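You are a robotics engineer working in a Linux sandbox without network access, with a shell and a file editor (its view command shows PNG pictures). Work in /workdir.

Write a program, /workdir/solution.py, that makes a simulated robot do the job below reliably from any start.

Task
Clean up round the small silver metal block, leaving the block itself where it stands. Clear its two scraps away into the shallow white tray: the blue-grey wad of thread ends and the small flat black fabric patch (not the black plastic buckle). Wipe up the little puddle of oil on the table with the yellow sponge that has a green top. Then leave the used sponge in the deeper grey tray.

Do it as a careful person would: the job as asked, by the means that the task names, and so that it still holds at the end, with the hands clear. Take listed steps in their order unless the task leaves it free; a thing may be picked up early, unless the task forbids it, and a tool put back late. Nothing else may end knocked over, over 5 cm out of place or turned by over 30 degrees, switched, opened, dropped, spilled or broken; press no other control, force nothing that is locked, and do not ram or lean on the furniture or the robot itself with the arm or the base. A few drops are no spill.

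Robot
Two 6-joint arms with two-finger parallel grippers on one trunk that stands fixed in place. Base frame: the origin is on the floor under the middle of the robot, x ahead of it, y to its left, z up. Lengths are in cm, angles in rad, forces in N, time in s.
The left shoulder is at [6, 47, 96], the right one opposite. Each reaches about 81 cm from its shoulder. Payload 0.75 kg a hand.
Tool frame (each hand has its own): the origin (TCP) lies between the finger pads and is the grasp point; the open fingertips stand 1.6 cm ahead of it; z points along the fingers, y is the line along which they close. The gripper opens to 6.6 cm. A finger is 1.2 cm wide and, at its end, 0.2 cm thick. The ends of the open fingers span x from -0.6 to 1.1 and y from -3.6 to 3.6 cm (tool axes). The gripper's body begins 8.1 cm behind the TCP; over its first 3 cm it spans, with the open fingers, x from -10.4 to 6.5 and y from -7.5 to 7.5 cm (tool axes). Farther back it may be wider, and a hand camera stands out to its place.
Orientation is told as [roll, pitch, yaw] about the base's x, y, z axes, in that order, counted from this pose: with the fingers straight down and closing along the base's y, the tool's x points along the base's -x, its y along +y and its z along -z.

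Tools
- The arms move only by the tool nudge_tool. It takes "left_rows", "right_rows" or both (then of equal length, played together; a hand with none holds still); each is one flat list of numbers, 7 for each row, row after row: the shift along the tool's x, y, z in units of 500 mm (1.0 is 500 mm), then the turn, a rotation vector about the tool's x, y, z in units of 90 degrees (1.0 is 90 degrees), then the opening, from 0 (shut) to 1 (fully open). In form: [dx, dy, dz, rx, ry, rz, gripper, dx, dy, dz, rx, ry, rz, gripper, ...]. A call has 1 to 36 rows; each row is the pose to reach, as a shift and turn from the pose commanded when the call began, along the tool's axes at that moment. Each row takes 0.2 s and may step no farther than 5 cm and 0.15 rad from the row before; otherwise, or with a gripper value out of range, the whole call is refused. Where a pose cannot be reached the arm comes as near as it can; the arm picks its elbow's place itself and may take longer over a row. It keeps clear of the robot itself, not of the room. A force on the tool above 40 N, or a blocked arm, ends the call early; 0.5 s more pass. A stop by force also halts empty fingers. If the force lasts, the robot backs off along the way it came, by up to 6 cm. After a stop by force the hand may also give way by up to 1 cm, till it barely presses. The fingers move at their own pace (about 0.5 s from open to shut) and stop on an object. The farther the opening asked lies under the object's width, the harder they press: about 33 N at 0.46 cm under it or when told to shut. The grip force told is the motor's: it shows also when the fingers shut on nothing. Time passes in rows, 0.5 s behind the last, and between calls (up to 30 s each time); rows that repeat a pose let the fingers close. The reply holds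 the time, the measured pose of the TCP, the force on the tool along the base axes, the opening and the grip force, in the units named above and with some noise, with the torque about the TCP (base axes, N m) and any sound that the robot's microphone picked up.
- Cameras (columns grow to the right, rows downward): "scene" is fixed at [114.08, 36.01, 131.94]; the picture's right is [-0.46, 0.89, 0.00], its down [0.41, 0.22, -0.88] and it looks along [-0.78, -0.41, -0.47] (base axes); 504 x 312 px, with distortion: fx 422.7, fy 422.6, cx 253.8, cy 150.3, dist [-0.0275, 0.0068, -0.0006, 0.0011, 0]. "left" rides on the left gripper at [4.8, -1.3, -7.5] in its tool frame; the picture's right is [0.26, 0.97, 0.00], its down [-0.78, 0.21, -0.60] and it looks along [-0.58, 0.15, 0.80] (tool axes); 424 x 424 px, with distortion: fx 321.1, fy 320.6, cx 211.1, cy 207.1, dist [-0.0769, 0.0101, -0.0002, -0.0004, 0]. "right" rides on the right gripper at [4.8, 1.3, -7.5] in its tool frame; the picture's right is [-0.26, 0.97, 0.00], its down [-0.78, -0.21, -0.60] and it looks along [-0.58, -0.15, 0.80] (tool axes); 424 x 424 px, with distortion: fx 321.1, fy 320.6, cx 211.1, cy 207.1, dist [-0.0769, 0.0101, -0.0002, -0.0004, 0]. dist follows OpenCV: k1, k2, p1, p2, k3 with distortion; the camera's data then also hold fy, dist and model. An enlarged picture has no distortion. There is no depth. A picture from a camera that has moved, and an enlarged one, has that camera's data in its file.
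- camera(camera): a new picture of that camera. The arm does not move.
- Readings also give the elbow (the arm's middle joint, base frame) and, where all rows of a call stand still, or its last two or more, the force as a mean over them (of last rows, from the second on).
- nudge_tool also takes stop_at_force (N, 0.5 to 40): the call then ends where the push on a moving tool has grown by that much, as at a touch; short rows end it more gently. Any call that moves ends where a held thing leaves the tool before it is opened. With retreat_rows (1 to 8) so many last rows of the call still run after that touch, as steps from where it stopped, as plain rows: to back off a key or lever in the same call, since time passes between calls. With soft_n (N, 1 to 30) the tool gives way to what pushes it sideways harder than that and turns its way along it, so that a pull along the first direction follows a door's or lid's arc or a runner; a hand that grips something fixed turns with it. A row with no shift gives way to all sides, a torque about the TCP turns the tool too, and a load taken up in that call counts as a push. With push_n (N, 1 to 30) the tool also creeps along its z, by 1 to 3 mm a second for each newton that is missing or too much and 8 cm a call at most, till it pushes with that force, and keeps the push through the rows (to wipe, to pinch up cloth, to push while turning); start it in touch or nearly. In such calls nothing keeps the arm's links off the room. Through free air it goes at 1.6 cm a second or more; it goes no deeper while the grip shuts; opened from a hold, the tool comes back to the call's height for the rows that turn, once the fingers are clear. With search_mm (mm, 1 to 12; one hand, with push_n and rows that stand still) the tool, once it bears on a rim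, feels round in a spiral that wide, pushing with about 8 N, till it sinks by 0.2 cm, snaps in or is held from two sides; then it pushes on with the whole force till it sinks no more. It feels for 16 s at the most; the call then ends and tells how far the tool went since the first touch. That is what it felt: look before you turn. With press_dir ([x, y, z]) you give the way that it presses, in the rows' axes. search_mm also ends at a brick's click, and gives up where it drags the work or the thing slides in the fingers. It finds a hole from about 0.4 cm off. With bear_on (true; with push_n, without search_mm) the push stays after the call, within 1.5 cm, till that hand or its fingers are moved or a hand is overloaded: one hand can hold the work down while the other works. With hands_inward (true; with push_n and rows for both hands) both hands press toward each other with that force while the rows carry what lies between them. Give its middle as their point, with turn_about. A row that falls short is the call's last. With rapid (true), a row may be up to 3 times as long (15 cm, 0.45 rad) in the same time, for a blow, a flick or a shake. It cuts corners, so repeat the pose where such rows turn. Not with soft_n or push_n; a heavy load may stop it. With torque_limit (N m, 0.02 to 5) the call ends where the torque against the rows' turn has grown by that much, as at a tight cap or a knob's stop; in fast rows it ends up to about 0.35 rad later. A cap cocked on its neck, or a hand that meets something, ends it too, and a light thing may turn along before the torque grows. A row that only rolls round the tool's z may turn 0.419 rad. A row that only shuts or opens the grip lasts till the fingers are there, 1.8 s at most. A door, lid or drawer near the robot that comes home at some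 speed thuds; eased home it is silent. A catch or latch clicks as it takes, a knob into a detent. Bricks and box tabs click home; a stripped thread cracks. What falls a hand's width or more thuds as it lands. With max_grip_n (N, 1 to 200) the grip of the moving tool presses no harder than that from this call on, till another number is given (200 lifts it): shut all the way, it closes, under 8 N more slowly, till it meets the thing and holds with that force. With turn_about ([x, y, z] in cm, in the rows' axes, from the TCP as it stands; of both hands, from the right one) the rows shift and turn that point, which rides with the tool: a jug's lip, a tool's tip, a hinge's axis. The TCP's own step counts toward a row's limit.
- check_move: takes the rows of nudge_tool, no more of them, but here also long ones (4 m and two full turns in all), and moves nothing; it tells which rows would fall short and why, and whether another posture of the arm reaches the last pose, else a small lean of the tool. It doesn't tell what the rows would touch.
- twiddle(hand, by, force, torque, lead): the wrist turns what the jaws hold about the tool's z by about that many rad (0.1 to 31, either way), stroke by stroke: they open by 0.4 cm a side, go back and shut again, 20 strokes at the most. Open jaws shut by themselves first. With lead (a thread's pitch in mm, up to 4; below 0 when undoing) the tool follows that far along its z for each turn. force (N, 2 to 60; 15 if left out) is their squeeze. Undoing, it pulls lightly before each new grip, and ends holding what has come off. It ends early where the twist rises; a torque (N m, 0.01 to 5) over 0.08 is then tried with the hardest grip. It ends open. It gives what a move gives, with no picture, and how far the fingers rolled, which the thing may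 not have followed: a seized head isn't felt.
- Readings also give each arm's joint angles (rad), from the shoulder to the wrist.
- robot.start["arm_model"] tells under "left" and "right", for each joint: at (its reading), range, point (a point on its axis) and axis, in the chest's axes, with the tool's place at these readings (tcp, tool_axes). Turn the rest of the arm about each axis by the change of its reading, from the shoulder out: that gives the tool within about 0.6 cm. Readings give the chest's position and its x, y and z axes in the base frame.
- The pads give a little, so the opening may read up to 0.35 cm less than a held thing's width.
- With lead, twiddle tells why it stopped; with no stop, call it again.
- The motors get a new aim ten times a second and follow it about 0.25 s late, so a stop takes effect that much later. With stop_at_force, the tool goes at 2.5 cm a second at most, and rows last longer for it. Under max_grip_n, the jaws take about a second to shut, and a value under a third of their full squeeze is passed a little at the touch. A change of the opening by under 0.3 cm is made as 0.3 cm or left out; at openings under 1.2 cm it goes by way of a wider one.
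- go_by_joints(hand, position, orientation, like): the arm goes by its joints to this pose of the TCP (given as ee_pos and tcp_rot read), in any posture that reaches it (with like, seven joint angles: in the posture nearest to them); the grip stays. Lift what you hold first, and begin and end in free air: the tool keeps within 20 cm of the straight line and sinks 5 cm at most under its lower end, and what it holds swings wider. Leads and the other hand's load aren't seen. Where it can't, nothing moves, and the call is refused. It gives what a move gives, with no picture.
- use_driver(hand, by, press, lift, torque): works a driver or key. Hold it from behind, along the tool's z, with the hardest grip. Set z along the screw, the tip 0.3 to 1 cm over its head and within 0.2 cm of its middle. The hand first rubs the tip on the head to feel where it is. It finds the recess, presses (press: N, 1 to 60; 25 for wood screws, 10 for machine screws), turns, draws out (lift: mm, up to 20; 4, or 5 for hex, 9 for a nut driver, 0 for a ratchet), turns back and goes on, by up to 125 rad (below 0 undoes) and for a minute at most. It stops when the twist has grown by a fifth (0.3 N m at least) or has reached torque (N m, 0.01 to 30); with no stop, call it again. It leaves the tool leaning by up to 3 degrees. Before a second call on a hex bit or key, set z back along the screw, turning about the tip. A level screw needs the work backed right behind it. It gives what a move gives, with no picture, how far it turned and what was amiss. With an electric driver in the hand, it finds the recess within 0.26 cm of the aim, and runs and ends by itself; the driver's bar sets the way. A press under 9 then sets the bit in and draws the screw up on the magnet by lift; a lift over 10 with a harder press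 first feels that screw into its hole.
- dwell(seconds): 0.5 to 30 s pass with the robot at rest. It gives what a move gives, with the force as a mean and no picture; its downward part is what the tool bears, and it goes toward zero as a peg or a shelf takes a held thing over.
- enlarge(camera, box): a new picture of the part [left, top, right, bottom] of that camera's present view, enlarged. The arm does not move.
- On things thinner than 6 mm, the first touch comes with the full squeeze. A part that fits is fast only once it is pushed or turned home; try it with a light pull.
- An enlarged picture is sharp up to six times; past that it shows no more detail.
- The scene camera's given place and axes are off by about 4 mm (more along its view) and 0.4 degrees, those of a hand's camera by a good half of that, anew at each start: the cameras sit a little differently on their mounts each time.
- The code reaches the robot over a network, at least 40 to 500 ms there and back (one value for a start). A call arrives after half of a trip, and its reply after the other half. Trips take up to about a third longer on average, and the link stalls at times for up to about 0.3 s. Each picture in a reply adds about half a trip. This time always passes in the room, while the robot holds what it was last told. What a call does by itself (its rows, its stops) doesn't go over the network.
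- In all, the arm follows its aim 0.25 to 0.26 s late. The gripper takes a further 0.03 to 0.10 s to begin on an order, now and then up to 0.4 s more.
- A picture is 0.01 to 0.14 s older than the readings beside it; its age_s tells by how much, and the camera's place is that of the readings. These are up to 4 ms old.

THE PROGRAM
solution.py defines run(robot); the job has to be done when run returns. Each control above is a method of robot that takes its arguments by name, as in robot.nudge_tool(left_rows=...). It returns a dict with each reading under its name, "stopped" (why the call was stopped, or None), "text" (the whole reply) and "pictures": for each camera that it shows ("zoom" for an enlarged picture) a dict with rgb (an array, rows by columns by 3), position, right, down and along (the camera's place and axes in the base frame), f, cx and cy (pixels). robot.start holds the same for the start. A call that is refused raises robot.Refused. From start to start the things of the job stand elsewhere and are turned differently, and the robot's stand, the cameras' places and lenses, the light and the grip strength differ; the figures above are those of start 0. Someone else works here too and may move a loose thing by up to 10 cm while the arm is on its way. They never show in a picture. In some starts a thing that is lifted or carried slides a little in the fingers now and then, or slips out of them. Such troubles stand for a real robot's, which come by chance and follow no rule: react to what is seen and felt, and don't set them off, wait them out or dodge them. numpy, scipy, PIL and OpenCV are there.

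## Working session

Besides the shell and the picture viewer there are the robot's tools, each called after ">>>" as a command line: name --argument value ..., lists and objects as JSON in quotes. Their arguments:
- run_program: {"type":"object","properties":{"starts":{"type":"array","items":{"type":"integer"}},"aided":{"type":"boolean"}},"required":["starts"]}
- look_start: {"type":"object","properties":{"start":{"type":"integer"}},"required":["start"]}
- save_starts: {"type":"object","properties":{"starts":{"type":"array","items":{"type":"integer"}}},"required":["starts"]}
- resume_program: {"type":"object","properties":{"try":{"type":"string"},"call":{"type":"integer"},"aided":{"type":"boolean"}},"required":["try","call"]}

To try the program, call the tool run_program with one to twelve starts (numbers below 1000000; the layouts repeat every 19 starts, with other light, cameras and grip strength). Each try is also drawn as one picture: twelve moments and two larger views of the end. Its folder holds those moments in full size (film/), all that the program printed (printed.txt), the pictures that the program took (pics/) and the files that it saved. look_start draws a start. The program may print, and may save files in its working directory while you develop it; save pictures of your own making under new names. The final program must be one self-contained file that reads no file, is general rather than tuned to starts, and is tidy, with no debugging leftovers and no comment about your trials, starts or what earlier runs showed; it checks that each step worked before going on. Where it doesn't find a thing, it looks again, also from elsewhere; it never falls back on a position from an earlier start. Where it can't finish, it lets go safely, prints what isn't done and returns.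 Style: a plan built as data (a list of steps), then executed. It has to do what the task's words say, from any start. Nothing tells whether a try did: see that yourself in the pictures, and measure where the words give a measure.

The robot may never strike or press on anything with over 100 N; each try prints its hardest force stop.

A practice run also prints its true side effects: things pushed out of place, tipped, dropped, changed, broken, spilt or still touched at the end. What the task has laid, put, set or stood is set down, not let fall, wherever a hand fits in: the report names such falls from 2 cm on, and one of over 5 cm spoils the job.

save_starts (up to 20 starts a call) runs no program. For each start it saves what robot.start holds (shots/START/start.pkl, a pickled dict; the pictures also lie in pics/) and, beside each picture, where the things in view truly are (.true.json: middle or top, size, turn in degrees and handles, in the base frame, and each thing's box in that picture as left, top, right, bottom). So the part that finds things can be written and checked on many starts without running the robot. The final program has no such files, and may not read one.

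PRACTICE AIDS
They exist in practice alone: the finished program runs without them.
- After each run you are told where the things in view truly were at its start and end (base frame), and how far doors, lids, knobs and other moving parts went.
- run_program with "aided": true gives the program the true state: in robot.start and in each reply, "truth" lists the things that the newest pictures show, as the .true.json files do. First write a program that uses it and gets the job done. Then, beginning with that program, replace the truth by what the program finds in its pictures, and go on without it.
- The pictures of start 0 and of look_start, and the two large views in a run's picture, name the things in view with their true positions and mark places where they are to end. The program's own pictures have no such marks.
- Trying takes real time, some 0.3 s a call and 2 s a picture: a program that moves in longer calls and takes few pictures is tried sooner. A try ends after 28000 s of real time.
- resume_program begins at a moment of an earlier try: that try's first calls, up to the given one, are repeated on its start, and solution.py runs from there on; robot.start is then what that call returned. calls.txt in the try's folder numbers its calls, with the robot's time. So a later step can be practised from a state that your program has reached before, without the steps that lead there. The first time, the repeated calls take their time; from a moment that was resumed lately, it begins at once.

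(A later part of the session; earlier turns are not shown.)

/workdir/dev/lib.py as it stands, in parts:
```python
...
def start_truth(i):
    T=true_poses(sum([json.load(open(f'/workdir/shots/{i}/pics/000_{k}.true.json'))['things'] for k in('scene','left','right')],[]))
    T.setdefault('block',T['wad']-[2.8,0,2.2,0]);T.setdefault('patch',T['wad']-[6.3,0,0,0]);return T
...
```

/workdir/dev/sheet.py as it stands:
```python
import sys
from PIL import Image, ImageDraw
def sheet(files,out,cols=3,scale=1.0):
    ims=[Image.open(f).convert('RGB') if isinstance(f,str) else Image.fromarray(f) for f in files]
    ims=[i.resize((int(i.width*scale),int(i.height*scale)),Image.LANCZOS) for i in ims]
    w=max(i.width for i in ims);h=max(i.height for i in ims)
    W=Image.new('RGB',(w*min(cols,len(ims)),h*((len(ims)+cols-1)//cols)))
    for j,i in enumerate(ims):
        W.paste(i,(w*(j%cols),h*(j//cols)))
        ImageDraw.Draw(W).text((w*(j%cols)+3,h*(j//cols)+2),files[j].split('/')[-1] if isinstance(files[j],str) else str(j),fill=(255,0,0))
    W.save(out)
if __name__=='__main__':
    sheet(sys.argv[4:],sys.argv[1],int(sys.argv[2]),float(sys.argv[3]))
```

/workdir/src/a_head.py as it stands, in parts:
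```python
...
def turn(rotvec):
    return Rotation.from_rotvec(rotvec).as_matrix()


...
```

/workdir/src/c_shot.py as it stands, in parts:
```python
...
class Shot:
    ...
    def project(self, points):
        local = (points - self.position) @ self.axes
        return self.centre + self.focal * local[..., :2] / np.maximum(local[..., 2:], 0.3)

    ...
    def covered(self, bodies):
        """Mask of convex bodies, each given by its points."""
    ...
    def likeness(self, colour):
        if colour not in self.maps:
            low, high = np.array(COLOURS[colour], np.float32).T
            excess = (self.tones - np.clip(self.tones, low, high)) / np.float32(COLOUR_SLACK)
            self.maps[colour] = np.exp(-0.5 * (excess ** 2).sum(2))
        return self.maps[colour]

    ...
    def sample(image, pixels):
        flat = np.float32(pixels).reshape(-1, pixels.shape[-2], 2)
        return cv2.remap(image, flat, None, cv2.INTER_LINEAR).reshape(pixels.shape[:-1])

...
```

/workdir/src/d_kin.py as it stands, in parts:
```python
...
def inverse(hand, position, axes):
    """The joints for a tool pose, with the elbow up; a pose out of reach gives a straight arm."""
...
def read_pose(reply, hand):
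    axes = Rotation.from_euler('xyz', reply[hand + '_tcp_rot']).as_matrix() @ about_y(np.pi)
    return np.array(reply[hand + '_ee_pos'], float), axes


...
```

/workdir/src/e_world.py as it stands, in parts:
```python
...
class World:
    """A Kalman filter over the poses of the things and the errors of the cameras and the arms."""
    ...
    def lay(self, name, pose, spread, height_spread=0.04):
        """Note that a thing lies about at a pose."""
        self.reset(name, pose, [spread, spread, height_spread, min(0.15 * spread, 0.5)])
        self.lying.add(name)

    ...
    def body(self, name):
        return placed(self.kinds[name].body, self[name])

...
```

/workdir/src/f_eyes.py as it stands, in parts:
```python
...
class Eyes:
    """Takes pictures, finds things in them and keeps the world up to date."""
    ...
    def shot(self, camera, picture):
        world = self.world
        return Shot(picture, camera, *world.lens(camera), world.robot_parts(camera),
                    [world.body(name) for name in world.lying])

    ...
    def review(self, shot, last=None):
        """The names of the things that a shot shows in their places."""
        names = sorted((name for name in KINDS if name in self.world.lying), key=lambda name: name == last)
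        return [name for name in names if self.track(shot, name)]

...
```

```bash
cd /workdir; cut -c1-250 runs/006_start2/dbg.txt; python3 dev/sheet.py pics/a.png 6 0.62 runs/006_start2/d*.jpg
```

```text
2 adopt sponge True [45.3  -0.6  80.    2.75] spong 0.84/1.00/1.0 x0 [44.94 -0.49 80.    2.77]
3 adopt white tray True [ 60.   -32.1   80.     0.13] white 0.71/1.00/1.0 x1 [ 59.88 -32.17  80.     0.13]
4 adopt grey tray True [50.2  23.2  80.    1.31] grey  0.52/1.00/0.9 x3 [50.04 23.27 80.01  1.25]
5 adopt block True [62.1 -8.3 80.   0. ] block 0.44/0.95/0.7 x2 [61.86 -8.34 80.    0.  ]
5 adopt wad True [64.59 -7.93 82.2   0.  ] wad 0.57/0.90/1.0 x19 [64.7  -7.81 82.21 -0.04]
5 adopt patch True [58.57 -8.03 82.2   0.  ] patch 0.82/1.00/0.8 x0 [58.32 -8.21 82.2   0.  ]
6 look left spong 0.46/1.00/0.4 x2 | grey  0.43/0.91/0.5 x5
7 look right block 0.32/0.51/0.8 | white 0.40/0.77/0.7 x4 | wad 0.78/0.84/1.0 x4 | patch 0.60/0.78/1.0 x4
8 t14 l 18 [ 24.03  28.79 107.61]    F [8.6, -11.0, 5.0] w 6.61 0.1 st 0.00  
GRASP wad Grasp(cost=np.float64(0.6158211271720172), hand='right', turn=0.3490658503988659, tilt=0.7853981633974483)
9 t17 r 13 [60.34 -9.86 94.86]    F [-12.5, -8.1, 2.3] w 6.61 0.0 st 0.06  
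10 look right  rel change [0. 0. 0.]
11 t19 r 5 [61.72 -9.42 88.56] err [-0.01  0.04 -0.02] 0.1 F [-16.1, -11.6, 3.9] w 6.61 0.2 st 0.30  
12 look right wad 0.74/0.90/1.0 x10 rel change [ 0.76 -0.61  1.28]
13 t21 r 6 [65.13 -8.02 87.95] err [-0.04  0.06  0.17] 0.2 F [-23.6, -17.0, 0.7] w 6.61 0.1 st 0.40  
14 look right wad 0.67/1.00/0.5 x2 rel change [0.06 0.14 0.11]
15 t22 r 2 [65.33 -8.05 87.75] err [ 0.   -0.03 -0.03] 0.2 F [-22.3, -16.4, 1.6] w 6.61 0.0 st 0.42  
16 look right wad 0.73/1.00/0.5 x1 rel change [0.03 0.03 0.  ]
17 t24 r 4 [65.33 -8.02 86.39] err [-0.02 -0.02 -0.32] 0.5 F [-22.2, -16.5, 1.3] w 6.61 0.0 st 0.43  
18 t25 r 3 [65.37 -8.02 85.89] err [ 0.02 -0.02  0.25] 0.4 F [4.1, 4.3, 4.6] w 6.61 0.1 st 0.41  
19 t26 r 4 [65.41 -7.91 84.79] err [0.06 0.09 0.21] 0.5 F [4.5, 4.0, 4.8] w 6.61 0.0 st 0.41  
20 look right wad 0.43/0.70/0.8 x2 rel change [ 0.22 -0.01  0.01]
21 t30 r 3 [65.2  -7.96 84.28]    F [-15.7, -11.1, 2.4] w 3.04 7.0 st 0.39 {'max_grip_n': 10} 
22 t32 r 4 [65.25 -7.99 86.39] err [ 0.05 -0.04 -0.32] 0.5 F [8.2, 4.9, -7.8] w 2.89 8.7 st 0.42  
24 t37 r 13 [ 57.8  -30.33  87.03] err [0.04 0.14 0.32] 0.3 F [14.4, 9.5, -5.7] w 3.04 7.0 st 0.00  
25 t38 r 5 [ 57.92 -30.35  83.83] err [0.16 0.12 0.4 ] 0.5 F [1.5, 3.1, 4.5] w 2.93 8.1 st 0.00  
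26 t39 r 2 [ 57.76 -30.53  83.47] err [-0.   -0.06  0.05] 0.4 F [3.3, 2.9, 3.9] w 2.93 7.7 st 0.00  
27 t41 r 4 [ 57.94 -30.48  82.71] err [ 0.18 -0.01  0.29] 0.2 F [-11.0, -3.9, 6.3] w 2.89 8.2 st 0.00  
28 t43 r 3 [ 57.97 -30.5   82.7 ]    F [-10.5, -5.2, 6.2] w 6.57 0.1 st 0.00 {'max_grip_n': 200} 
29 t46 r 13 [ 53.45 -28.72  92.13] err [ 0.11 -0.1  -0.57] 0.5 F [14.9, 7.7, -4.8] w 6.57 0.1 st 0.00  
30 look right wad 0.64/1.00/0.4 x2 rel change [-0.07 -0.39  0.33]
PUT True
GRASP patch Grasp(cost=np.float64(0.5095455189746902), hand='right', turn=0.0, tilt=0.6108652381980153)
31 t49 r 13 [53.73 -8.17 94.57]    F [-15.2, -16.9, -2.9] w 5.4 0.2 st 0.00  
32 look right block 0.15/0.41/0.4 | patch 0.59/1.00/0.5 x1 rel change [ 0.03  0.07 -0.17]
33 t51 r 5 [55.04 -7.71 88.32] err [-0.17  0.22  0.16] 0.1 F [-15.9, -14.9, 2.3] w 5.4 0.1 st 0.00  
34 look right block 0.20/0.38/0.7 | patch 0.69/1.00/1.0 x1 rel change [ 0.17 -0.01  0.04]
35 t53 r 6 [58.91 -7.62 85.97] err [0.14 0.27 0.5 ] 0.6 F [-21.3, -18.4, 0.9] w 5.4 0.1 st 0.37  
36 t54 r 2 [58.87 -7.85 85.57] err [0.1  0.04 0.11] 0.5 F [2.9, 4.4, 5.2] w 5.4 0.0 st 0.34  
37 look right block 0.34/0.56/0.5 x1 | patch 0.90/1.00/1.0 x0 rel change [-0.06  0.02  0.04]
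38 t55 r 2 [58.76 -8.09 85.18] err [-0.01 -0.2  -0.29] 0.6 F [-5.4, -7.6, 2.3] w 5.4 0.1 st 0.34  
39 t56 r 2 [58.61 -7.92 85.14] err [-0.16 -0.03 -0.33] 0.5 F [5.8, 5.3, -3.9] w 5.4 0.1 st 0.33  
40 t57 r 2 [58.8  -7.68 85.4 ] err [ 0.03  0.21 -0.07] 0.4 F [-2.8, -2.4, -6.8] w 5.4 0.1 st 0.35  
41 t58 r 2 [58.7  -7.95 85.24] err [-0.08 -0.06 -0.23] 0.1 F [23.0, 22.6, -3.9] w 5.4 0.0 st 0.31  
42 t59 r 2 [58.77 -7.97 85.31] err [ 0.   -0.08 -0.16] 0.3 F [-5.4, -2.4, -0.4] w 5.4 0.0 st 0.33  
43 t60 r 2 [58.85 -7.99 85.62] err [ 0.08 -0.1   0.16] 0.4 F [-14.8, -13.7, -1.2] w 5.4 0.1 st 0.34  
44 look right block 0.36/0.54/0.5 | patch 0.91/1.00/1.0 x0 rel change [0.01 0.02 0.  ]
45 t61 r 3 [58.91 -7.8  85.74] err [0.13 0.09 0.71] 0.6 F [-3.3, -2.2, 4.3] w 5.4 0.0 st 0.34  
46 t63 r 4 [58.9  -7.78 85.44] err [0.13 0.11 0.84] 0.8 F [4.2, 3.4, 5.1] w 5.4 0.1 st 0.32  
47 t64 r 4 [58.93 -7.72 85.03] err [0.15 0.16 0.86] 1.0 F [3.5, 4.0, 5.2] w 5.4 0.1 st 0.31  
48 look right block 0.38/0.70/0.6 x1 | patch 0.91/1.00/1.0 x0 rel change [-0.   -0.01 -0.01]
49 t67 r 3 [58.9  -7.79 84.62]    F [-5.2, -5.2, 2.1] w 3.69 4.9 st 0.32 {'max_grip_n': 8} 
50 t68 r 4 [58.84 -7.64 87.33] err [-0.08  0.14  0.33] 0.6 F [-1.9, -1.3, -8.1] w 3.69 4.8 st 0.39  
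52 t73 r 13 [ 65.87 -30.15  87.03] err [0.14 0.2  0.03] 0.1 F [19.0, 6.4, -4.0] w 3.69 5.3 st 0.09  
53 t74 r 5 [ 65.85 -30.3   84.35] err [0.12 0.04 0.63] 0.9 F [4.1, 1.8, 6.0] w 3.69 5.1 st 0.30  
54 t75 r 2 [ 65.75 -30.53  83.66] err [ 0.02 -0.19 -0.05] 0.2 F [-16.6, -6.3, 2.7] w 3.69 4.8 st 0.28  
55 t76 r 3 [ 65.68 -30.29  82.8 ] err [-0.05  0.05  0.08] 0.3 F [4.5, 0.3, 5.2] w 3.69 5.1 st 0.36  
56 t78 r 3 [ 65.61 -30.24  82.71]    F [-3.7, -1.2, 3.0] w 5.4 0.1 st 0.36 {'max_grip_n': 200} 
57 t81 r 13 [ 60.52 -30.95  92.13] err [-0.14 -0.02 -0.58] 0.6 F [18.5, 5.0, -3.3] w 5.4 0.0 st 0.06  
58 look right patch 0.79/1.00/0.6 x0 rel change [-0.06  0.2  -0.03]
PUT True
GRASP [Grasp(cost=np.float64(0.08923127430284697), hand='left', turn=3.141592653589793, tilt=0.7853981633974483), Grasp(cost=np.float64(0.15643616373930275), hand='left', turn=3.141592653589793, tilt=0.6981317007977318), Grasp(cost=np.float64(0.23497
59 t86 r 19 [ 24.16 -28.98 107.99]    F [7.1, 5.3, 1.9] w 5.4 0.1 st 0.00  
60 t90 l 19 [41.25  1.64 93.25]    F [-8.0, 15.5, 1.4] w 6.61 0.0 st 0.00  
61 look left block 0.42/0.71/0.9 x7 rel change [-0.61 -1.17  0.09]
62 t92 l 5 [42.86  1.16 87.06] err [ 0.18 -0.13  0.16] 0.1 F [-8.3, 14.6, 5.3] w 6.61 0.0 st 0.23  
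63 look left block 0.48/0.83/0.7 x2 | spong 0.62/1.00/0.5 x1 rel change [-0.04 -0.24 -0.09]
64 t94 l 5 [45.95  0.04 85.96] err [-0.    0.08  0.17] 0.4 F [-11.0, 16.9, 3.7] w 6.61 0.0 st 0.24  
65 look left block 0.46/0.83/0.7 x1 | spong 0.50/1.00/0.2 rel change [-0.01 -0.04  0.01]
66 t95 l 2 [46.03 -0.08 85.79] err [ 0.06 -0.03 -0.  ] 0.2 F [-8.8, 17.0, 2.6] w 6.61 0.1 st 0.21  
67 look left block 0.48/0.82/0.7 x1 | spong 0.48/1.00/0.2 rel change [ 0.   -0.01  0.02]
68 t96 l 3 [45.98 -0.15 84.87] err [ 0.01 -0.08  0.04] 0.2 F [-1.2, 0.8, 5.2] w 6.61 0.1 st 0.22  
69 t98 l 4 [46.   -0.21 84.06] err [ 0.03 -0.13  0.2 ] 0.3 F [2.2, -4.1, 5.3] w 6.61 0.0 st 0.26  
70 t99 l 4 [46.07 -0.19 83.09] err [ 0.09 -0.12  0.2 ] 0.3 F [0.9, -4.1, 5.2] w 6.61 0.1 st 0.28  
71 look left block 0.56/0.92/0.6 x1 rel change [-0.   -0.02  0.06]
72 t102 l 3 [46.11 -0.18 82.99]    F [-1.1, 0.1, 5.1] w 3.08 11.4 st 0.29 {'max_grip_n': 16} 
73 t104 l 6 [46.06 -0.12 86.67] err [-0.06  0.06 -0.94] 0.7 F [-0.6, 2.0, -9.3] w 2.43 12.4 st 0.14  
75 look scene 
```

View /workdir/pics/a.png

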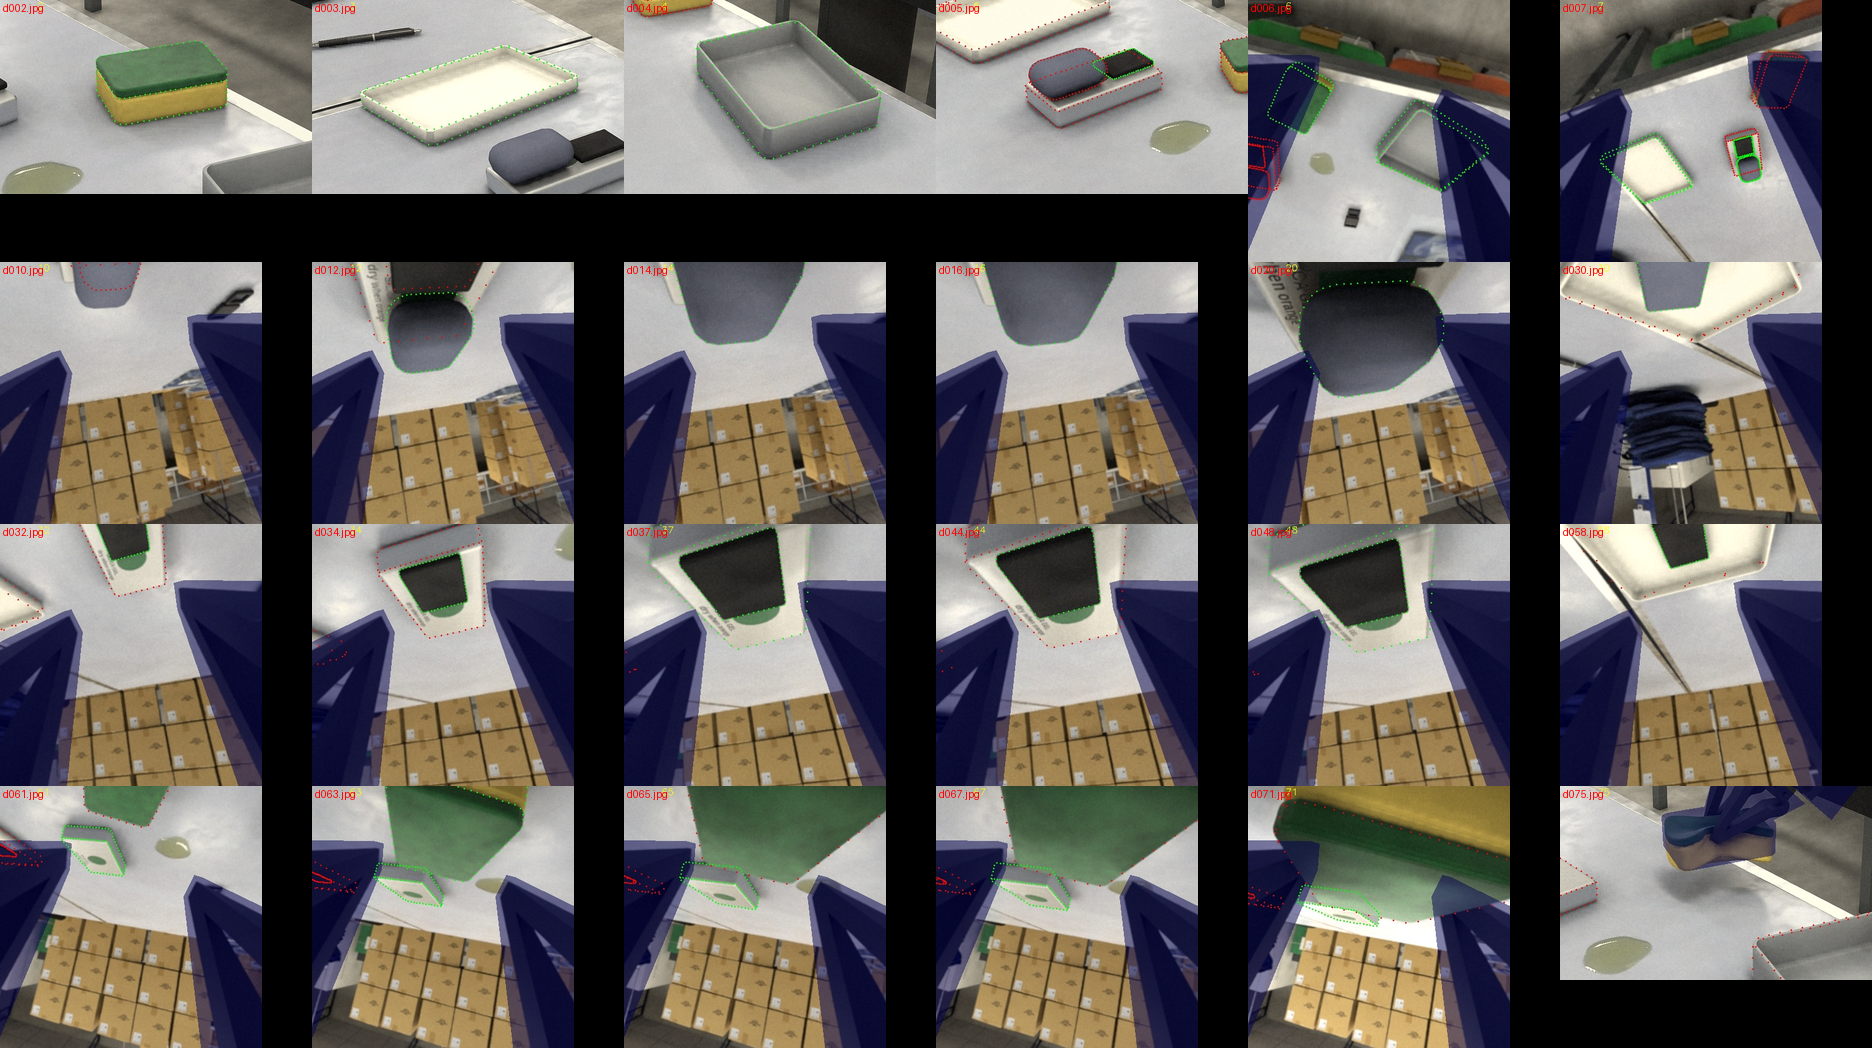

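```bash
cd /workdir && cat > dev/t19.py <<'EOF'
from lib import *
np.set_printoptions(precision=1,suppress=True,linewidth=220,formatter={'float':lambda x:'%6.1f'%x})
L=pickle.load(open(f'runs/{sys.argv[1]}/log.pkl','rb'));h=sys.argv[2]
p,R=read_pose(L[0][2],h);qp=qcp=inverse(h,p,R);t0=0
for k,(n,kw,o) in enumerate(L):
    if 'left_ee_pos' not in o: continue
    q=inverse(h,*read_pose(o,h))
    if h+'_rows' in kw:
        r=np.array(kw[h+'_rows'][-7:]);p=p+R@r[:3]*50;R=R@turn(r[3:6]*np.pi/2)
    elif abs(q-qp).max()<.001: continue
    qc=inverse(h,p,R)
    print('%2d'%k,'t%5.1f'%o['time_s'],'dcmd',(qc-qcp)*1000,'dq',(q-qp)*1000,'lag',(qc-q)*1000);qp=q;qcp=qc
EOF
python3 dev/t19.py 006_start2 right;python3 dev/t19.py 006_start2 left
```

```text
 8 t 14.1 dcmd [   0.0    0.0    0.0    0.0    0.0    0.0] dq [   0.6    1.6   -2.5   -1.3    2.4    0.5] lag [  -0.6   -1.6    2.5    1.3   -2.4   -0.5]
 9 t 17.3 dcmd [-218.8  525.5 -188.5 -434.4 -1012.5 -366.3] dq [-218.1  518.5 -184.0 -422.5 -1011.2 -369.3] lag [  -1.3    5.3   -2.1  -10.7   -3.7    2.5]
11 t 19.1 dcmd [  -8.9  125.2  -17.5  -69.5  -98.8   76.4] dq [  -8.0  128.6  -20.1  -63.9  -96.3   67.2] lag [  -2.2    1.9    0.5  -16.3   -6.2   11.7]
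13 t 21.0 dcmd [ -29.3  147.9 -304.9  103.2  137.9 -131.4] dq [ -27.5  149.7 -308.7   94.5  138.5 -124.7] lag [  -3.9    0.1    4.3   -7.6   -6.8    5.0]
15 t 22.2 dcmd [  -0.9    7.8  -14.1    9.9    5.7   -2.1] dq [  -0.4    7.0  -10.2    2.6    2.3    2.9] lag [  -4.5    0.9    0.5   -0.3   -3.4    0.0]
17 t 23.8 dcmd [  -0.2   16.2   14.2   -8.4  -21.4   14.6] dq [  -0.2   23.5   -4.6   -1.3   -8.7    5.0] lag [  -4.4   -6.4   19.3   -7.4  -16.1    9.7]
18 t 24.9 dcmd [   0.0   13.9    9.0  -12.2  -21.4   14.8] dq [  -0.3    4.8   10.5  -11.0  -19.9   21.0] lag [  -4.0    2.7   17.7   -8.6  -17.6    3.4]
19 t 26.3 dcmd [   0.4   15.1    6.5  -12.6  -20.2   15.0] dq [  -0.5   17.9    3.5   -4.2  -24.4    7.4] lag [  -3.1   -0.0   20.6  -17.0  -13.4   11.0]
21 t 30.4 dcmd [   0.0    0.0    0.0    0.0    0.0    0.0] dq [  -0.8    2.3    9.2    0.9   -5.1   -0.2] lag [  -2.3   -2.3   11.4  -17.9   -8.3   11.2]
22 t 32.3 dcmd [   3.6  -66.0  -32.7   30.2   53.1  -33.1] dq [  -0.3  -28.7  -15.6   21.4   41.9  -22.3] lag [   1.5  -39.6   -5.7   -9.1    2.8    0.4]
24 t 36.7 dcmd [-126.4 -443.5  867.1 -711.9   82.2 1173.6] dq [-119.2 -456.3  856.1 -707.6   85.0 1171.4] lag [  -5.7  -26.8    5.3  -13.3   -0.0    2.6]
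25 t 38.3 dcmd [  -4.5  100.9   17.6  -96.6  -48.4  117.2] dq [  -4.3   63.9   14.5  -89.6  -47.0  110.2] lag [  -5.9   10.2    8.4  -20.3   -1.4    9.6]
26 t 39.3 dcmd [   0.6    6.2    4.0   -6.1    7.7    6.8] dq [  -0.1    3.5   10.3  -20.2   -1.6   19.3] lag [  -5.2   12.8    2.0   -6.2    7.9   -2.9]
27 t 41.2 dcmd [   0.7   24.0  -17.0  -14.1   -9.8   22.8] dq [  -0.9   21.9  -10.8   -9.2   -3.0   12.8] lag [  -3.5   14.9   -4.1  -11.1    1.1    7.2]
28 t 42.6 dcmd [   0.0    0.0    0.0    0.0    0.0    0.0] dq [  -0.7    0.8   -2.5    5.4    1.1   -4.5] lag [  -2.9   14.1   -1.6  -16.5    0.0   11.7]
29 t 45.8 dcmd [  96.3 -298.9   81.0  219.2  167.4 -219.3] dq [  90.5 -258.6   72.6  209.6  159.4 -203.5] lag [   2.9  -26.2    6.7   -6.9    8.0   -4.1]
31 t 49.2 dcmd [ 219.3  347.8 -722.1  451.8  227.3 -613.7] dq [ 217.4  311.6 -703.4  446.6  229.0 -616.9] lag [   4.8   10.1  -12.0   -1.7    6.3   -0.8]
33 t 51.0 dcmd [ -21.9  114.3    7.1  -31.2 -117.2   65.5] dq [ -13.6  117.4   -0.3  -25.9 -102.6   62.2] lag [  -3.5    6.9   -4.5   -7.0   -8.3    2.4]
35 t 52.9 dcmd [ -51.3  153.2 -211.4   43.1   23.7  -86.9] dq [ -49.1  153.6 -212.3   36.5   19.4  -83.9] lag [  -5.7    6.6   -3.5   -0.5   -4.0   -0.5]
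36 t 53.9 dcmd [  -2.3   -0.4   26.4    1.4   -8.6    7.8] dq [  -4.3   -2.4   15.5    5.8  -10.6    3.9] lag [  -3.6    8.6    7.4   -4.8   -2.1    3.4]
38 t 55.1 dcmd [   6.4    0.1    1.7   -8.9   12.4    1.8] dq [   1.5    4.7   -0.2   -4.6   14.1    0.6] lag [   1.3    4.0    9.2   -9.1   -3.8    4.6]
39 t 56.1 dcmd [   2.1  -37.1    3.0   -1.6  -12.3    1.6] dq [   4.0   -0.8    3.6   -3.4   -2.6    5.0] lag [  -0.6  -32.4    8.5   -7.3  -13.5    1.2]
40 t 57.1 dcmd [  -5.0   -4.1  -13.3    5.1   -4.4   -7.7] dq [  -0.5    2.0  -10.4    3.6   -4.7   -9.5] lag [  -5.2  -38.5    5.7   -5.9  -13.1    3.0]
41 t 58.1 dcmd [  -1.6   -5.7   20.5   -4.8    0.6    9.9] dq [  -1.3   -7.7   20.0   -5.4   -7.0   10.3] lag [  -5.4  -36.4    6.2   -5.3   -5.5    2.5]
42 t 59.1 dcmd [  -0.3   33.8  -23.2    6.7   12.5   -8.6] dq [  -2.5    1.6   -7.0    8.4    4.0   -6.9] lag [  -3.2   -4.3  -10.0   -7.0    2.9    0.9]
43 t 60.0 dcmd [   5.3    0.0   -3.8   -7.8    3.3    6.5] dq [   0.4   -0.8   -8.0   -3.1    8.9    4.5] lag [   1.7   -3.5   -5.8  -11.6   -2.6    2.9]
45 t 61.4 dcmd [   1.9    7.2   18.1   -5.1  -17.7    4.2] dq [   2.5   -0.5    0.9   -7.1   -9.3    3.8] lag [   1.2    4.2   11.4   -9.5  -11.0    3.3]
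46 t 62.8 dcmd [  -0.4    5.5    3.9   -3.6   -8.3    5.9] dq [  -0.3    0.8    9.5   -3.1  -13.2    3.6] lag [   1.0    9.0    5.9  -10.1   -6.1    5.6]
47 t 64.2 dcmd [  -0.2    5.7    3.6   -3.6   -8.1    5.9] dq [   0.8    5.6    4.5   -7.0  -11.2   11.1] lag [   0.1    9.1    4.9   -6.7   -3.0    0.4]
49 t 66.6 dcmd [   0.0    0.0    0.0    0.0    0.0    0.0] dq [   0.4    7.4   -1.9   -2.4    2.5    2.1] lag [  -0.3    1.6    6.8   -4.3   -5.5   -1.6]
50 t 68.0 dcmd [  -2.5  -64.8  -56.5   31.5   65.8  -50.0] dq [  -0.3  -29.6  -37.5   35.0   57.3  -54.1] lag [  -2.5  -33.6  -12.2   -7.8    3.0    2.5]
52 t 72.8 dcmd [-455.4 -251.4  503.0  313.4 -422.0 -654.8] dq [-453.4 -246.1  476.8  314.7 -409.0 -656.5] lag [  -4.5  -38.9   14.0   -9.1  -10.0    4.2]
53 t 74.3 dcmd [  -3.0   78.8   33.5  -31.4  -79.8   32.4] dq [  -3.6   36.0   36.6  -19.8  -83.7   28.0] lag [  -3.9    4.0   11.0  -20.7   -6.1    8.6]
54 t 75.3 dcmd [   4.1   10.5  -13.3   -7.1    8.1   -1.0] dq [  -1.3   11.5   -1.9  -10.0    5.5    0.8] lag [   1.5    3.0   -0.4  -17.8   -3.6    6.8]
55 t 76.5 dcmd [   2.2   16.6   16.1   -7.0  -28.6   10.7] dq [   3.4   12.6   11.8   -8.7  -31.3    9.6] lag [   0.3    7.0    3.9  -16.1   -0.9    7.9]
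56 t 77.9 dcmd [   0.0    0.0    0.0    0.0    0.0    0.0] dq [   0.3    0.7    0.3    5.9    1.6   -0.8] lag [  -0.0    6.3    3.6  -22.0   -2.5    8.7]
57 t 81.1 dcmd [  21.7 -337.3  189.8   24.0  123.7  -18.3] dq [  21.1 -301.1  190.2    7.3  118.4   -6.7] lag [   0.6  -29.9    3.2   -5.3    2.8   -2.9]
59 t 85.7 dcmd [ 465.8 -758.0  315.2  202.1 1059.8 -319.0] dq [ 462.3 -775.2  305.6  197.3 1063.4 -324.0] lag [   4.1  -12.7   12.8   -0.5   -0.8    2.1]
60 t 90.0 dcmd [   0.0    0.0    0.0    0.0    0.0    0.0] dq [   0.6   -1.5    2.8   -0.0    0.8    0.5] lag [   3.5  -11.2   10.0   -0.5   -1.6    1.6]
64 t 93.6 dcmd [   0.0    0.0    0.0    0.0    0.0    0.0] dq [   0.6   -1.4    1.9   -0.0   -0.5   -0.4] lag [   2.9   -9.7    8.1   -0.4   -1.1    2.0]
68 t 96.2 dcmd [   0.0    0.0    0.0    0.0    0.0    0.0] dq [   0.5   -0.4   -1.0    0.0    1.4    0.5] lag [   2.3   -9.3    9.1   -0.5   -2.6    1.5]
72 t102.3 dcmd [   0.0    0.0    0.0    0.0    0.0    0.0] dq [   0.5   -1.4    0.8    0.0    0.6    0.5] lag [   1.8   -7.9    8.3   -0.5   -3.1    0.9]
 8 t 14.1 dcmd [ 132.5 -737.3  712.5   42.5   20.5  901.9] dq [ 132.5 -731.0  709.4   34.7   14.8  902.2] lag [   0.0   -6.3    3.1    7.8    5.7   -0.4]
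 9 t 17.3 dcmd [   0.0    0.0    0.0    0.0    0.0    0.0] dq [   0.8   -0.9    2.4   -0.0    0.4    0.8] lag [  -0.8   -5.5    0.6    7.9    5.3   -1.2]
11 t 19.1 dcmd [   0.0    0.0    0.0    0.0    0.0    0.0] dq [   0.5   -0.9    1.2    0.0   -0.2    0.5] lag [  -1.4   -4.5   -0.5    7.9    5.5   -1.7]
13 t 21.0 dcmd [   0.0    0.0    0.0    0.0    0.0    0.0] dq [   0.6    0.4   -0.4   -0.1    2.0   -1.3] lag [  -2.0   -4.9   -0.2    7.9    3.6   -0.4]
17 t 23.8 dcmd [   0.0    0.0    0.0    0.0    0.0    0.0] dq [   0.3   -1.2    1.0    0.0    0.1    0.3] lag [  -2.2   -3.8   -1.2    7.9    3.4   -0.7]
21 t 30.4 dcmd [   0.0    0.0    0.0    0.0    0.0    0.0] dq [   0.5   -1.8    1.3    0.0    0.6    0.5] lag [  -2.7   -1.9   -2.4    7.9    2.8   -1.2]
24 t 36.7 dcmd [   0.0    0.0    0.0    0.0    0.0    0.0] dq [   0.5   -2.7    1.3    0.1   -0.6    0.5] lag [  -3.2    0.7   -3.7    7.9    3.5   -1.7]
29 t 45.8 dcmd [   0.0    0.0    0.0    0.0    0.0    0.0] dq [  -0.3   -1.1   -0.4    0.0    1.5   -0.2] lag [  -3.0    1.8   -3.3    7.9    2.0   -1.5]
35 t 52.9 dcmd [   0.0    0.0    0.0    0.0    0.0    0.0] dq [   0.3   -1.3    0.1    0.0    0.2    0.3] lag [  -3.2    3.1   -3.4    7.8    1.8   -1.7]
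43 t 60.0 dcmd [   0.0    0.0    0.0    0.0    0.0    0.0] dq [   0.5   -0.4   -0.6    0.0    1.0    0.6] lag [  -3.8    3.5   -2.8    7.8    0.7   -2.3]
45 t 61.4 dcmd [   0.0    0.0    0.0    0.0    0.0    0.0] dq [  -0.0   -1.8    1.5    0.0   -1.7   -0.1] lag [  -3.7    5.3   -4.3    7.8    2.5   -2.2]
52 t 72.8 dcmd [   0.0    0.0    0.0    0.0    0.0    0.0] dq [  -1.3   -0.8   -0.6    2.0    0.5   -1.2] lag [  -2.4    6.1   -3.6    5.8    2.0   -1.0]
59 t 85.7 dcmd [   0.0    0.0    0.0    0.0    0.0    0.0] dq [  -0.0   -1.1   -0.1    0.0    0.2   -0.0] lag [  -2.4    7.2   -3.6    5.7    1.8   -1.0]
60 t 90.0 dcmd [-288.4  816.0 -327.2  843.4 -966.8 -1275.2] dq [-294.4  810.0 -322.1  851.8 -954.2 -1282.2] lag [   3.6   13.2   -8.7   -2.6  -10.8    6.0]
62 t 91.8 dcmd [   8.4  136.5   -6.2  148.1 -115.2 -157.1] dq [   8.3  140.9  -13.1  141.0 -115.1 -147.1] lag [   3.8    8.7   -1.7    4.5  -10.8   -4.0]
64 t 93.6 dcmd [  36.2  105.0 -149.9  -62.8   11.9   99.9] dq [  39.6   98.9 -139.3  -57.1   -4.2   96.1] lag [   0.4   14.9  -12.4   -1.2    5.3   -0.2]
66 t 94.8 dcmd [  -6.4    8.5  -12.1   -3.6   12.7    1.9] dq [  -3.1   10.0  -13.6   -0.6   12.0   -2.7] lag [  -3.0   13.4  -10.9   -4.2    6.0    4.5]
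68 t 96.2 dcmd [  -0.6   15.6   16.2   24.4  -15.5  -27.9] dq [  -1.9   17.8   -0.7   20.0   -6.3  -24.4] lag [  -1.6   11.2    6.0    0.3   -3.3    1.0]
69 t 97.6 dcmd [   3.1   17.3    3.2   27.0  -12.3  -31.8] dq [  -0.5   15.6    3.5   33.0  -13.2  -33.6] lag [   1.9   12.8    5.6   -5.7   -2.3    2.8]
70 t 99.0 dcmd [   0.1   17.9    2.1   27.5  -11.5  -32.2] dq [   0.9   19.3    0.4   27.9  -10.6  -32.0] lag [   1.1   11.4    7.4   -6.1   -3.3    2.6]
72 t102.3 dcmd [   0.0    0.0    0.0    0.0    0.0    0.0] dq [   1.5    0.3   -0.1   -4.2   -2.4    6.0] lag [  -0.4   11.2    7.5   -1.9   -0.9   -3.4]
73 t104.3 dcmd [  -0.9 -110.3  -41.3 -132.1   74.3  158.7] dq [   0.1  -65.5  -21.1 -127.7   61.2  150.1] lag [  -1.4  -33.7  -12.7   -6.2   12.1    5.2]
```

```bash
cd /workdir && cat > dev/t20.py <<'EOF'
from lib import *
ims=[];ims2=[]
for i in range(39):
    st=pickle.load(open(f'shots/{i}/start.pkl','rb'));T=start_truth(i)
    class R: start=st
    w=World(st);e=Eyes(R,w)
    for n,p in T.items(): w.lay(n,p,.05)
    s=e.shot('scene',st['pictures']['scene']);e.review(s);s=e.shot('scene',st['pictures']['scene'])
    g=np.stack(np.meshgrid(np.arange(45,78,.2),np.arange(16,-20,-.2),[80.]),-1)[:,:,0];px=s.project(g)
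    tones=np.dstack([s.sample(np.ascontiguousarray(s.tones[...,k]),px) for k in range(3)])
    rgb=np.dstack([s.sample(np.ascontiguousarray(s.rgb[...,k]),px) for k in range(3)])
    l=s.sample(s.likeness('oil'),px);cov=s.sample(np.float32(cv2.dilate(s.covered([w.body(n) for n in w.lying]),np.ones((3,3)))),px)>0
    m=np.uint8((l>.5)&~cov);n,lab,stt,c=cv2.connectedComponentsWithStats(m);o=np.argsort(-stt[1:,4])+1
    k=lab==o[0];print(i,g[k].mean(0),(stt[o[:3],4]*.04),np.median(tones[k],0),np.ptp(g[k],axis=0))
    im=np.uint8(np.clip(rgb*190,0,255));cs,_=cv2.findContours(m,cv2.RETR_LIST,cv2.CHAIN_APPROX_NONE);cv2.drawContours(im,cs,-1,(255,0,0),1);ims.append(im)
sheet(ims,'pics/a.png',10,1)
EOF
python3 dev/t20.py; python3 - <<'EOF'
import pickle
L=pickle.load(open('/workdir/runs/006_start2/log.pkl','rb'))
print([t for t in L[-1][2]['truth']])
EOF
```

```text
0 [59.91  3.1  80.  ] [21.28] [-0.29 -0.01 -0.2 ] [5.6 4.6 0. ]
1 [59.86  3.   80.  ] [19.48] [-0.26 -0.01 -0.17] [5.2 4.4 0. ]
2 [59.92  3.09 80.  ] [21.52] [-0.29 -0.   -0.2 ] [5.6 4.6 0. ]
3 [59.96  3.05 80.  ] [20.48] [-0.28 -0.   -0.18] [5.4 4.8 0. ]
4 [59.96  3.01 80.  ] [19.32] [-0.28 -0.01 -0.17] [5.2 4.4 0. ]
5 [59.89  3.17 80.  ] [21.28] [-0.27 -0.01 -0.19] [5.6 4.6 0. ]
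6 [59.98  3.08 80.  ] [20.08] [-0.23  0.   -0.16] [5.4 4.4 0. ]
7 [59.9   3.12 80.  ] [21.2] [-0.27 -0.01 -0.2 ] [5.6 4.6 0. ]
8 [59.91 -1.72 80.  ] [21.12] [-0.28 -0.01 -0.2 ] [5.4 4.8 0. ]
9 [59.8   3.04 80.  ] [20.] [-0.27 -0.   -0.18] [5.4 4.4 0. ]
10 [60.02  3.01 80.  ] [20.24] [-0.3  -0.   -0.18] [5.2 4.6 0. ]
11 [60.02  3.03 80.  ] [20.4] [-0.28 -0.01 -0.18] [5.4 4.8 0. ]
12 [59.61 -1.22 80.  ] [12.92] [-0.21  0.01 -0.18] [4.  3.8 0. ]
13 [59.78  3.54 80.  ] [16.8] [-0.29 -0.   -0.19] [5.4 4.6 0. ]
14 [59.89 -1.84 80.  ] [22.32] [-0.27 -0.   -0.19] [5.6 5.  0. ]
15 [60.    3.02 80.  ] [18.72] [-0.21 -0.01 -0.15] [5.2 4.4 0. ]
16 [60.02  3.28 80.  ] [20.68] [-0.21  0.   -0.16] [5.2 4.8 0. ]
17 [59.89  3.1  80.  ] [22.04] [-0.19  0.   -0.18] [5.6 4.8 0. ]
18 [59.92  3.06 80.  ] [21.68] [-0.3  -0.01 -0.2 ] [5.6 4.8 0. ]
19 [59.29  4.06 80.  ] [8.2] [-0.21  0.02 -0.17] [3.2 3.4 0. ]
20 [59.99  3.03 80.  ] [19.84] [-0.28 -0.   -0.17] [5.4 4.8 0. ]
21 [60.    3.04 80.  ] [20.6] [-0.26 -0.   -0.18] [5.4 4.8 0. ]
22 [59.97  3.1  80.  ] [20.4] [-0.16  0.   -0.16] [5.2 4.8 0. ]
23 [59.9   3.07 80.  ] [22.4] [-0.25 -0.   -0.2 ] [5.6 4.8 0. ]
24 [59.93  3.25 80.  ] [22.64] [-0.14  0.   -0.15] [5.4 5.2 0. ]
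25 [59.93  3.04 80.  ] [21.   0.6] [-0.27 -0.01 -0.19] [5.4 4.8 0. ]
26 [60.03  3.02 80.  ] [21.16] [-0.17  0.01 -0.15] [5.4 4.8 0. ]
27 [59.83 -1.99 80.  ] [22.24] [-0.2   0.   -0.17] [5.6 4.8 0. ]
28 [60.07  3.29 80.  ] [19.16] [-0.22  0.   -0.16] [4.8 4.8 0. ]
29 [59.89  2.91 80.  ] [20.24] [-0.31 -0.   -0.17] [5.4 4.6 0. ]
30 [60.05  3.32 80.  ] [19.56] [-0.29 -0.01 -0.17] [5.2 4.6 0. ]
31 [59.83 -1.84 80.  ] [21.04] [-0.27 -0.01 -0.19] [5.6 4.6 0. ]
32 [59.93  2.93 80.  ] [18.84] [-0.26 -0.01 -0.17] [5.  4.6 0. ]
33 [60.04 -1.64 80.  ] [18.32] [-0.27 -0.   -0.16] [4.8 4.6 0. ]
34 [59.87  3.1  80.  ] [21.] [-0.27 -0.   -0.19] [5.6 4.6 0. ]
35 [60.09  2.95 80.  ] [19.36] [-0.32 -0.01 -0.17] [5.2 4.6 0. ]
36 [ 67.47 -17.41  80.  ] [21.04 21.  ] [-0.1   0.03 -0.1 ] [11.8  5.2  0. ]
37 [59.92  3.07 80.  ] [20.88] [-0.24 -0.01 -0.19] [5.6 4.6 0. ]
38 [59.95  3.28 80.  ] [20.16] [-0.3  -0.01 -0.19] [5.4 4.6 0. ]
[{'name': 'wad of thread ends', 'centre': [56.3, -31.8, 81.9], 'corners': [[54.7, -28.3, 81.9], [52.5, -31.2, 81.9], [57.9, -35.3, 81.9], [60.1, -32.5, 81.9]], 'top_z': 83.3}, {'name': 'drip tray', 'top': [60.5, -32.0, 80.3], 'size': [17.8, 13.8], 'yaw': 8.0}, {'name': 'hook patch', 'centre': [64.7, -31.5, 80.7], 'size': [5.0, 4.0, 0.6], 'yaw': 8.0, 'tilt': 0, 'foot_top_z': [80.4, 81.0]}, {'name': 'sponge', 'centre': [45.4, -0.7, 84.7], 'size': [9.5, 6.5, 3.2], 'yaw': -21.0, 'tilt': 3, 'foot_top_z': [82.8, 86.5]}, {'name': 'empty grey tray', 'top': [50.0, 22.6, 80.3], 'size': [11.8, 14.8], 'yaw': 162.0}, {'name': 'silica gel cassette', 'centre': [62.0, -9.0, 81.1], 'size': [12.0, 7.0, 2.2], 'yaw': 0.0, 'tilt': 0, 'foot_top_z': [80.0, 82.2]}, {'name': 'empty grey tray', 'centre': [50.0, 22.6, 81.7], 'size': [13.0, 16.0, 3.5], 'yaw': 162.0, 'tilt': 0, 'foot_top_z': [80.0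, 83.5]}, {'name': 'buckle', 'centre': [76.0, 12.0, 80.5], 'size': [7.2, 3.4, 1.1], 'yaw': 0.0, 'tilt': 0, 'foot_top_z': [80.0, 81.1]}, {'name': 'drip tray', 'centre': [60.5, -32.0, 80.9], 'size': [19.0, 15.0, 1.8], 'yaw': 8.0, 'tilt': 0, 'foot_top_z': [80.0, 81.8]}]
```

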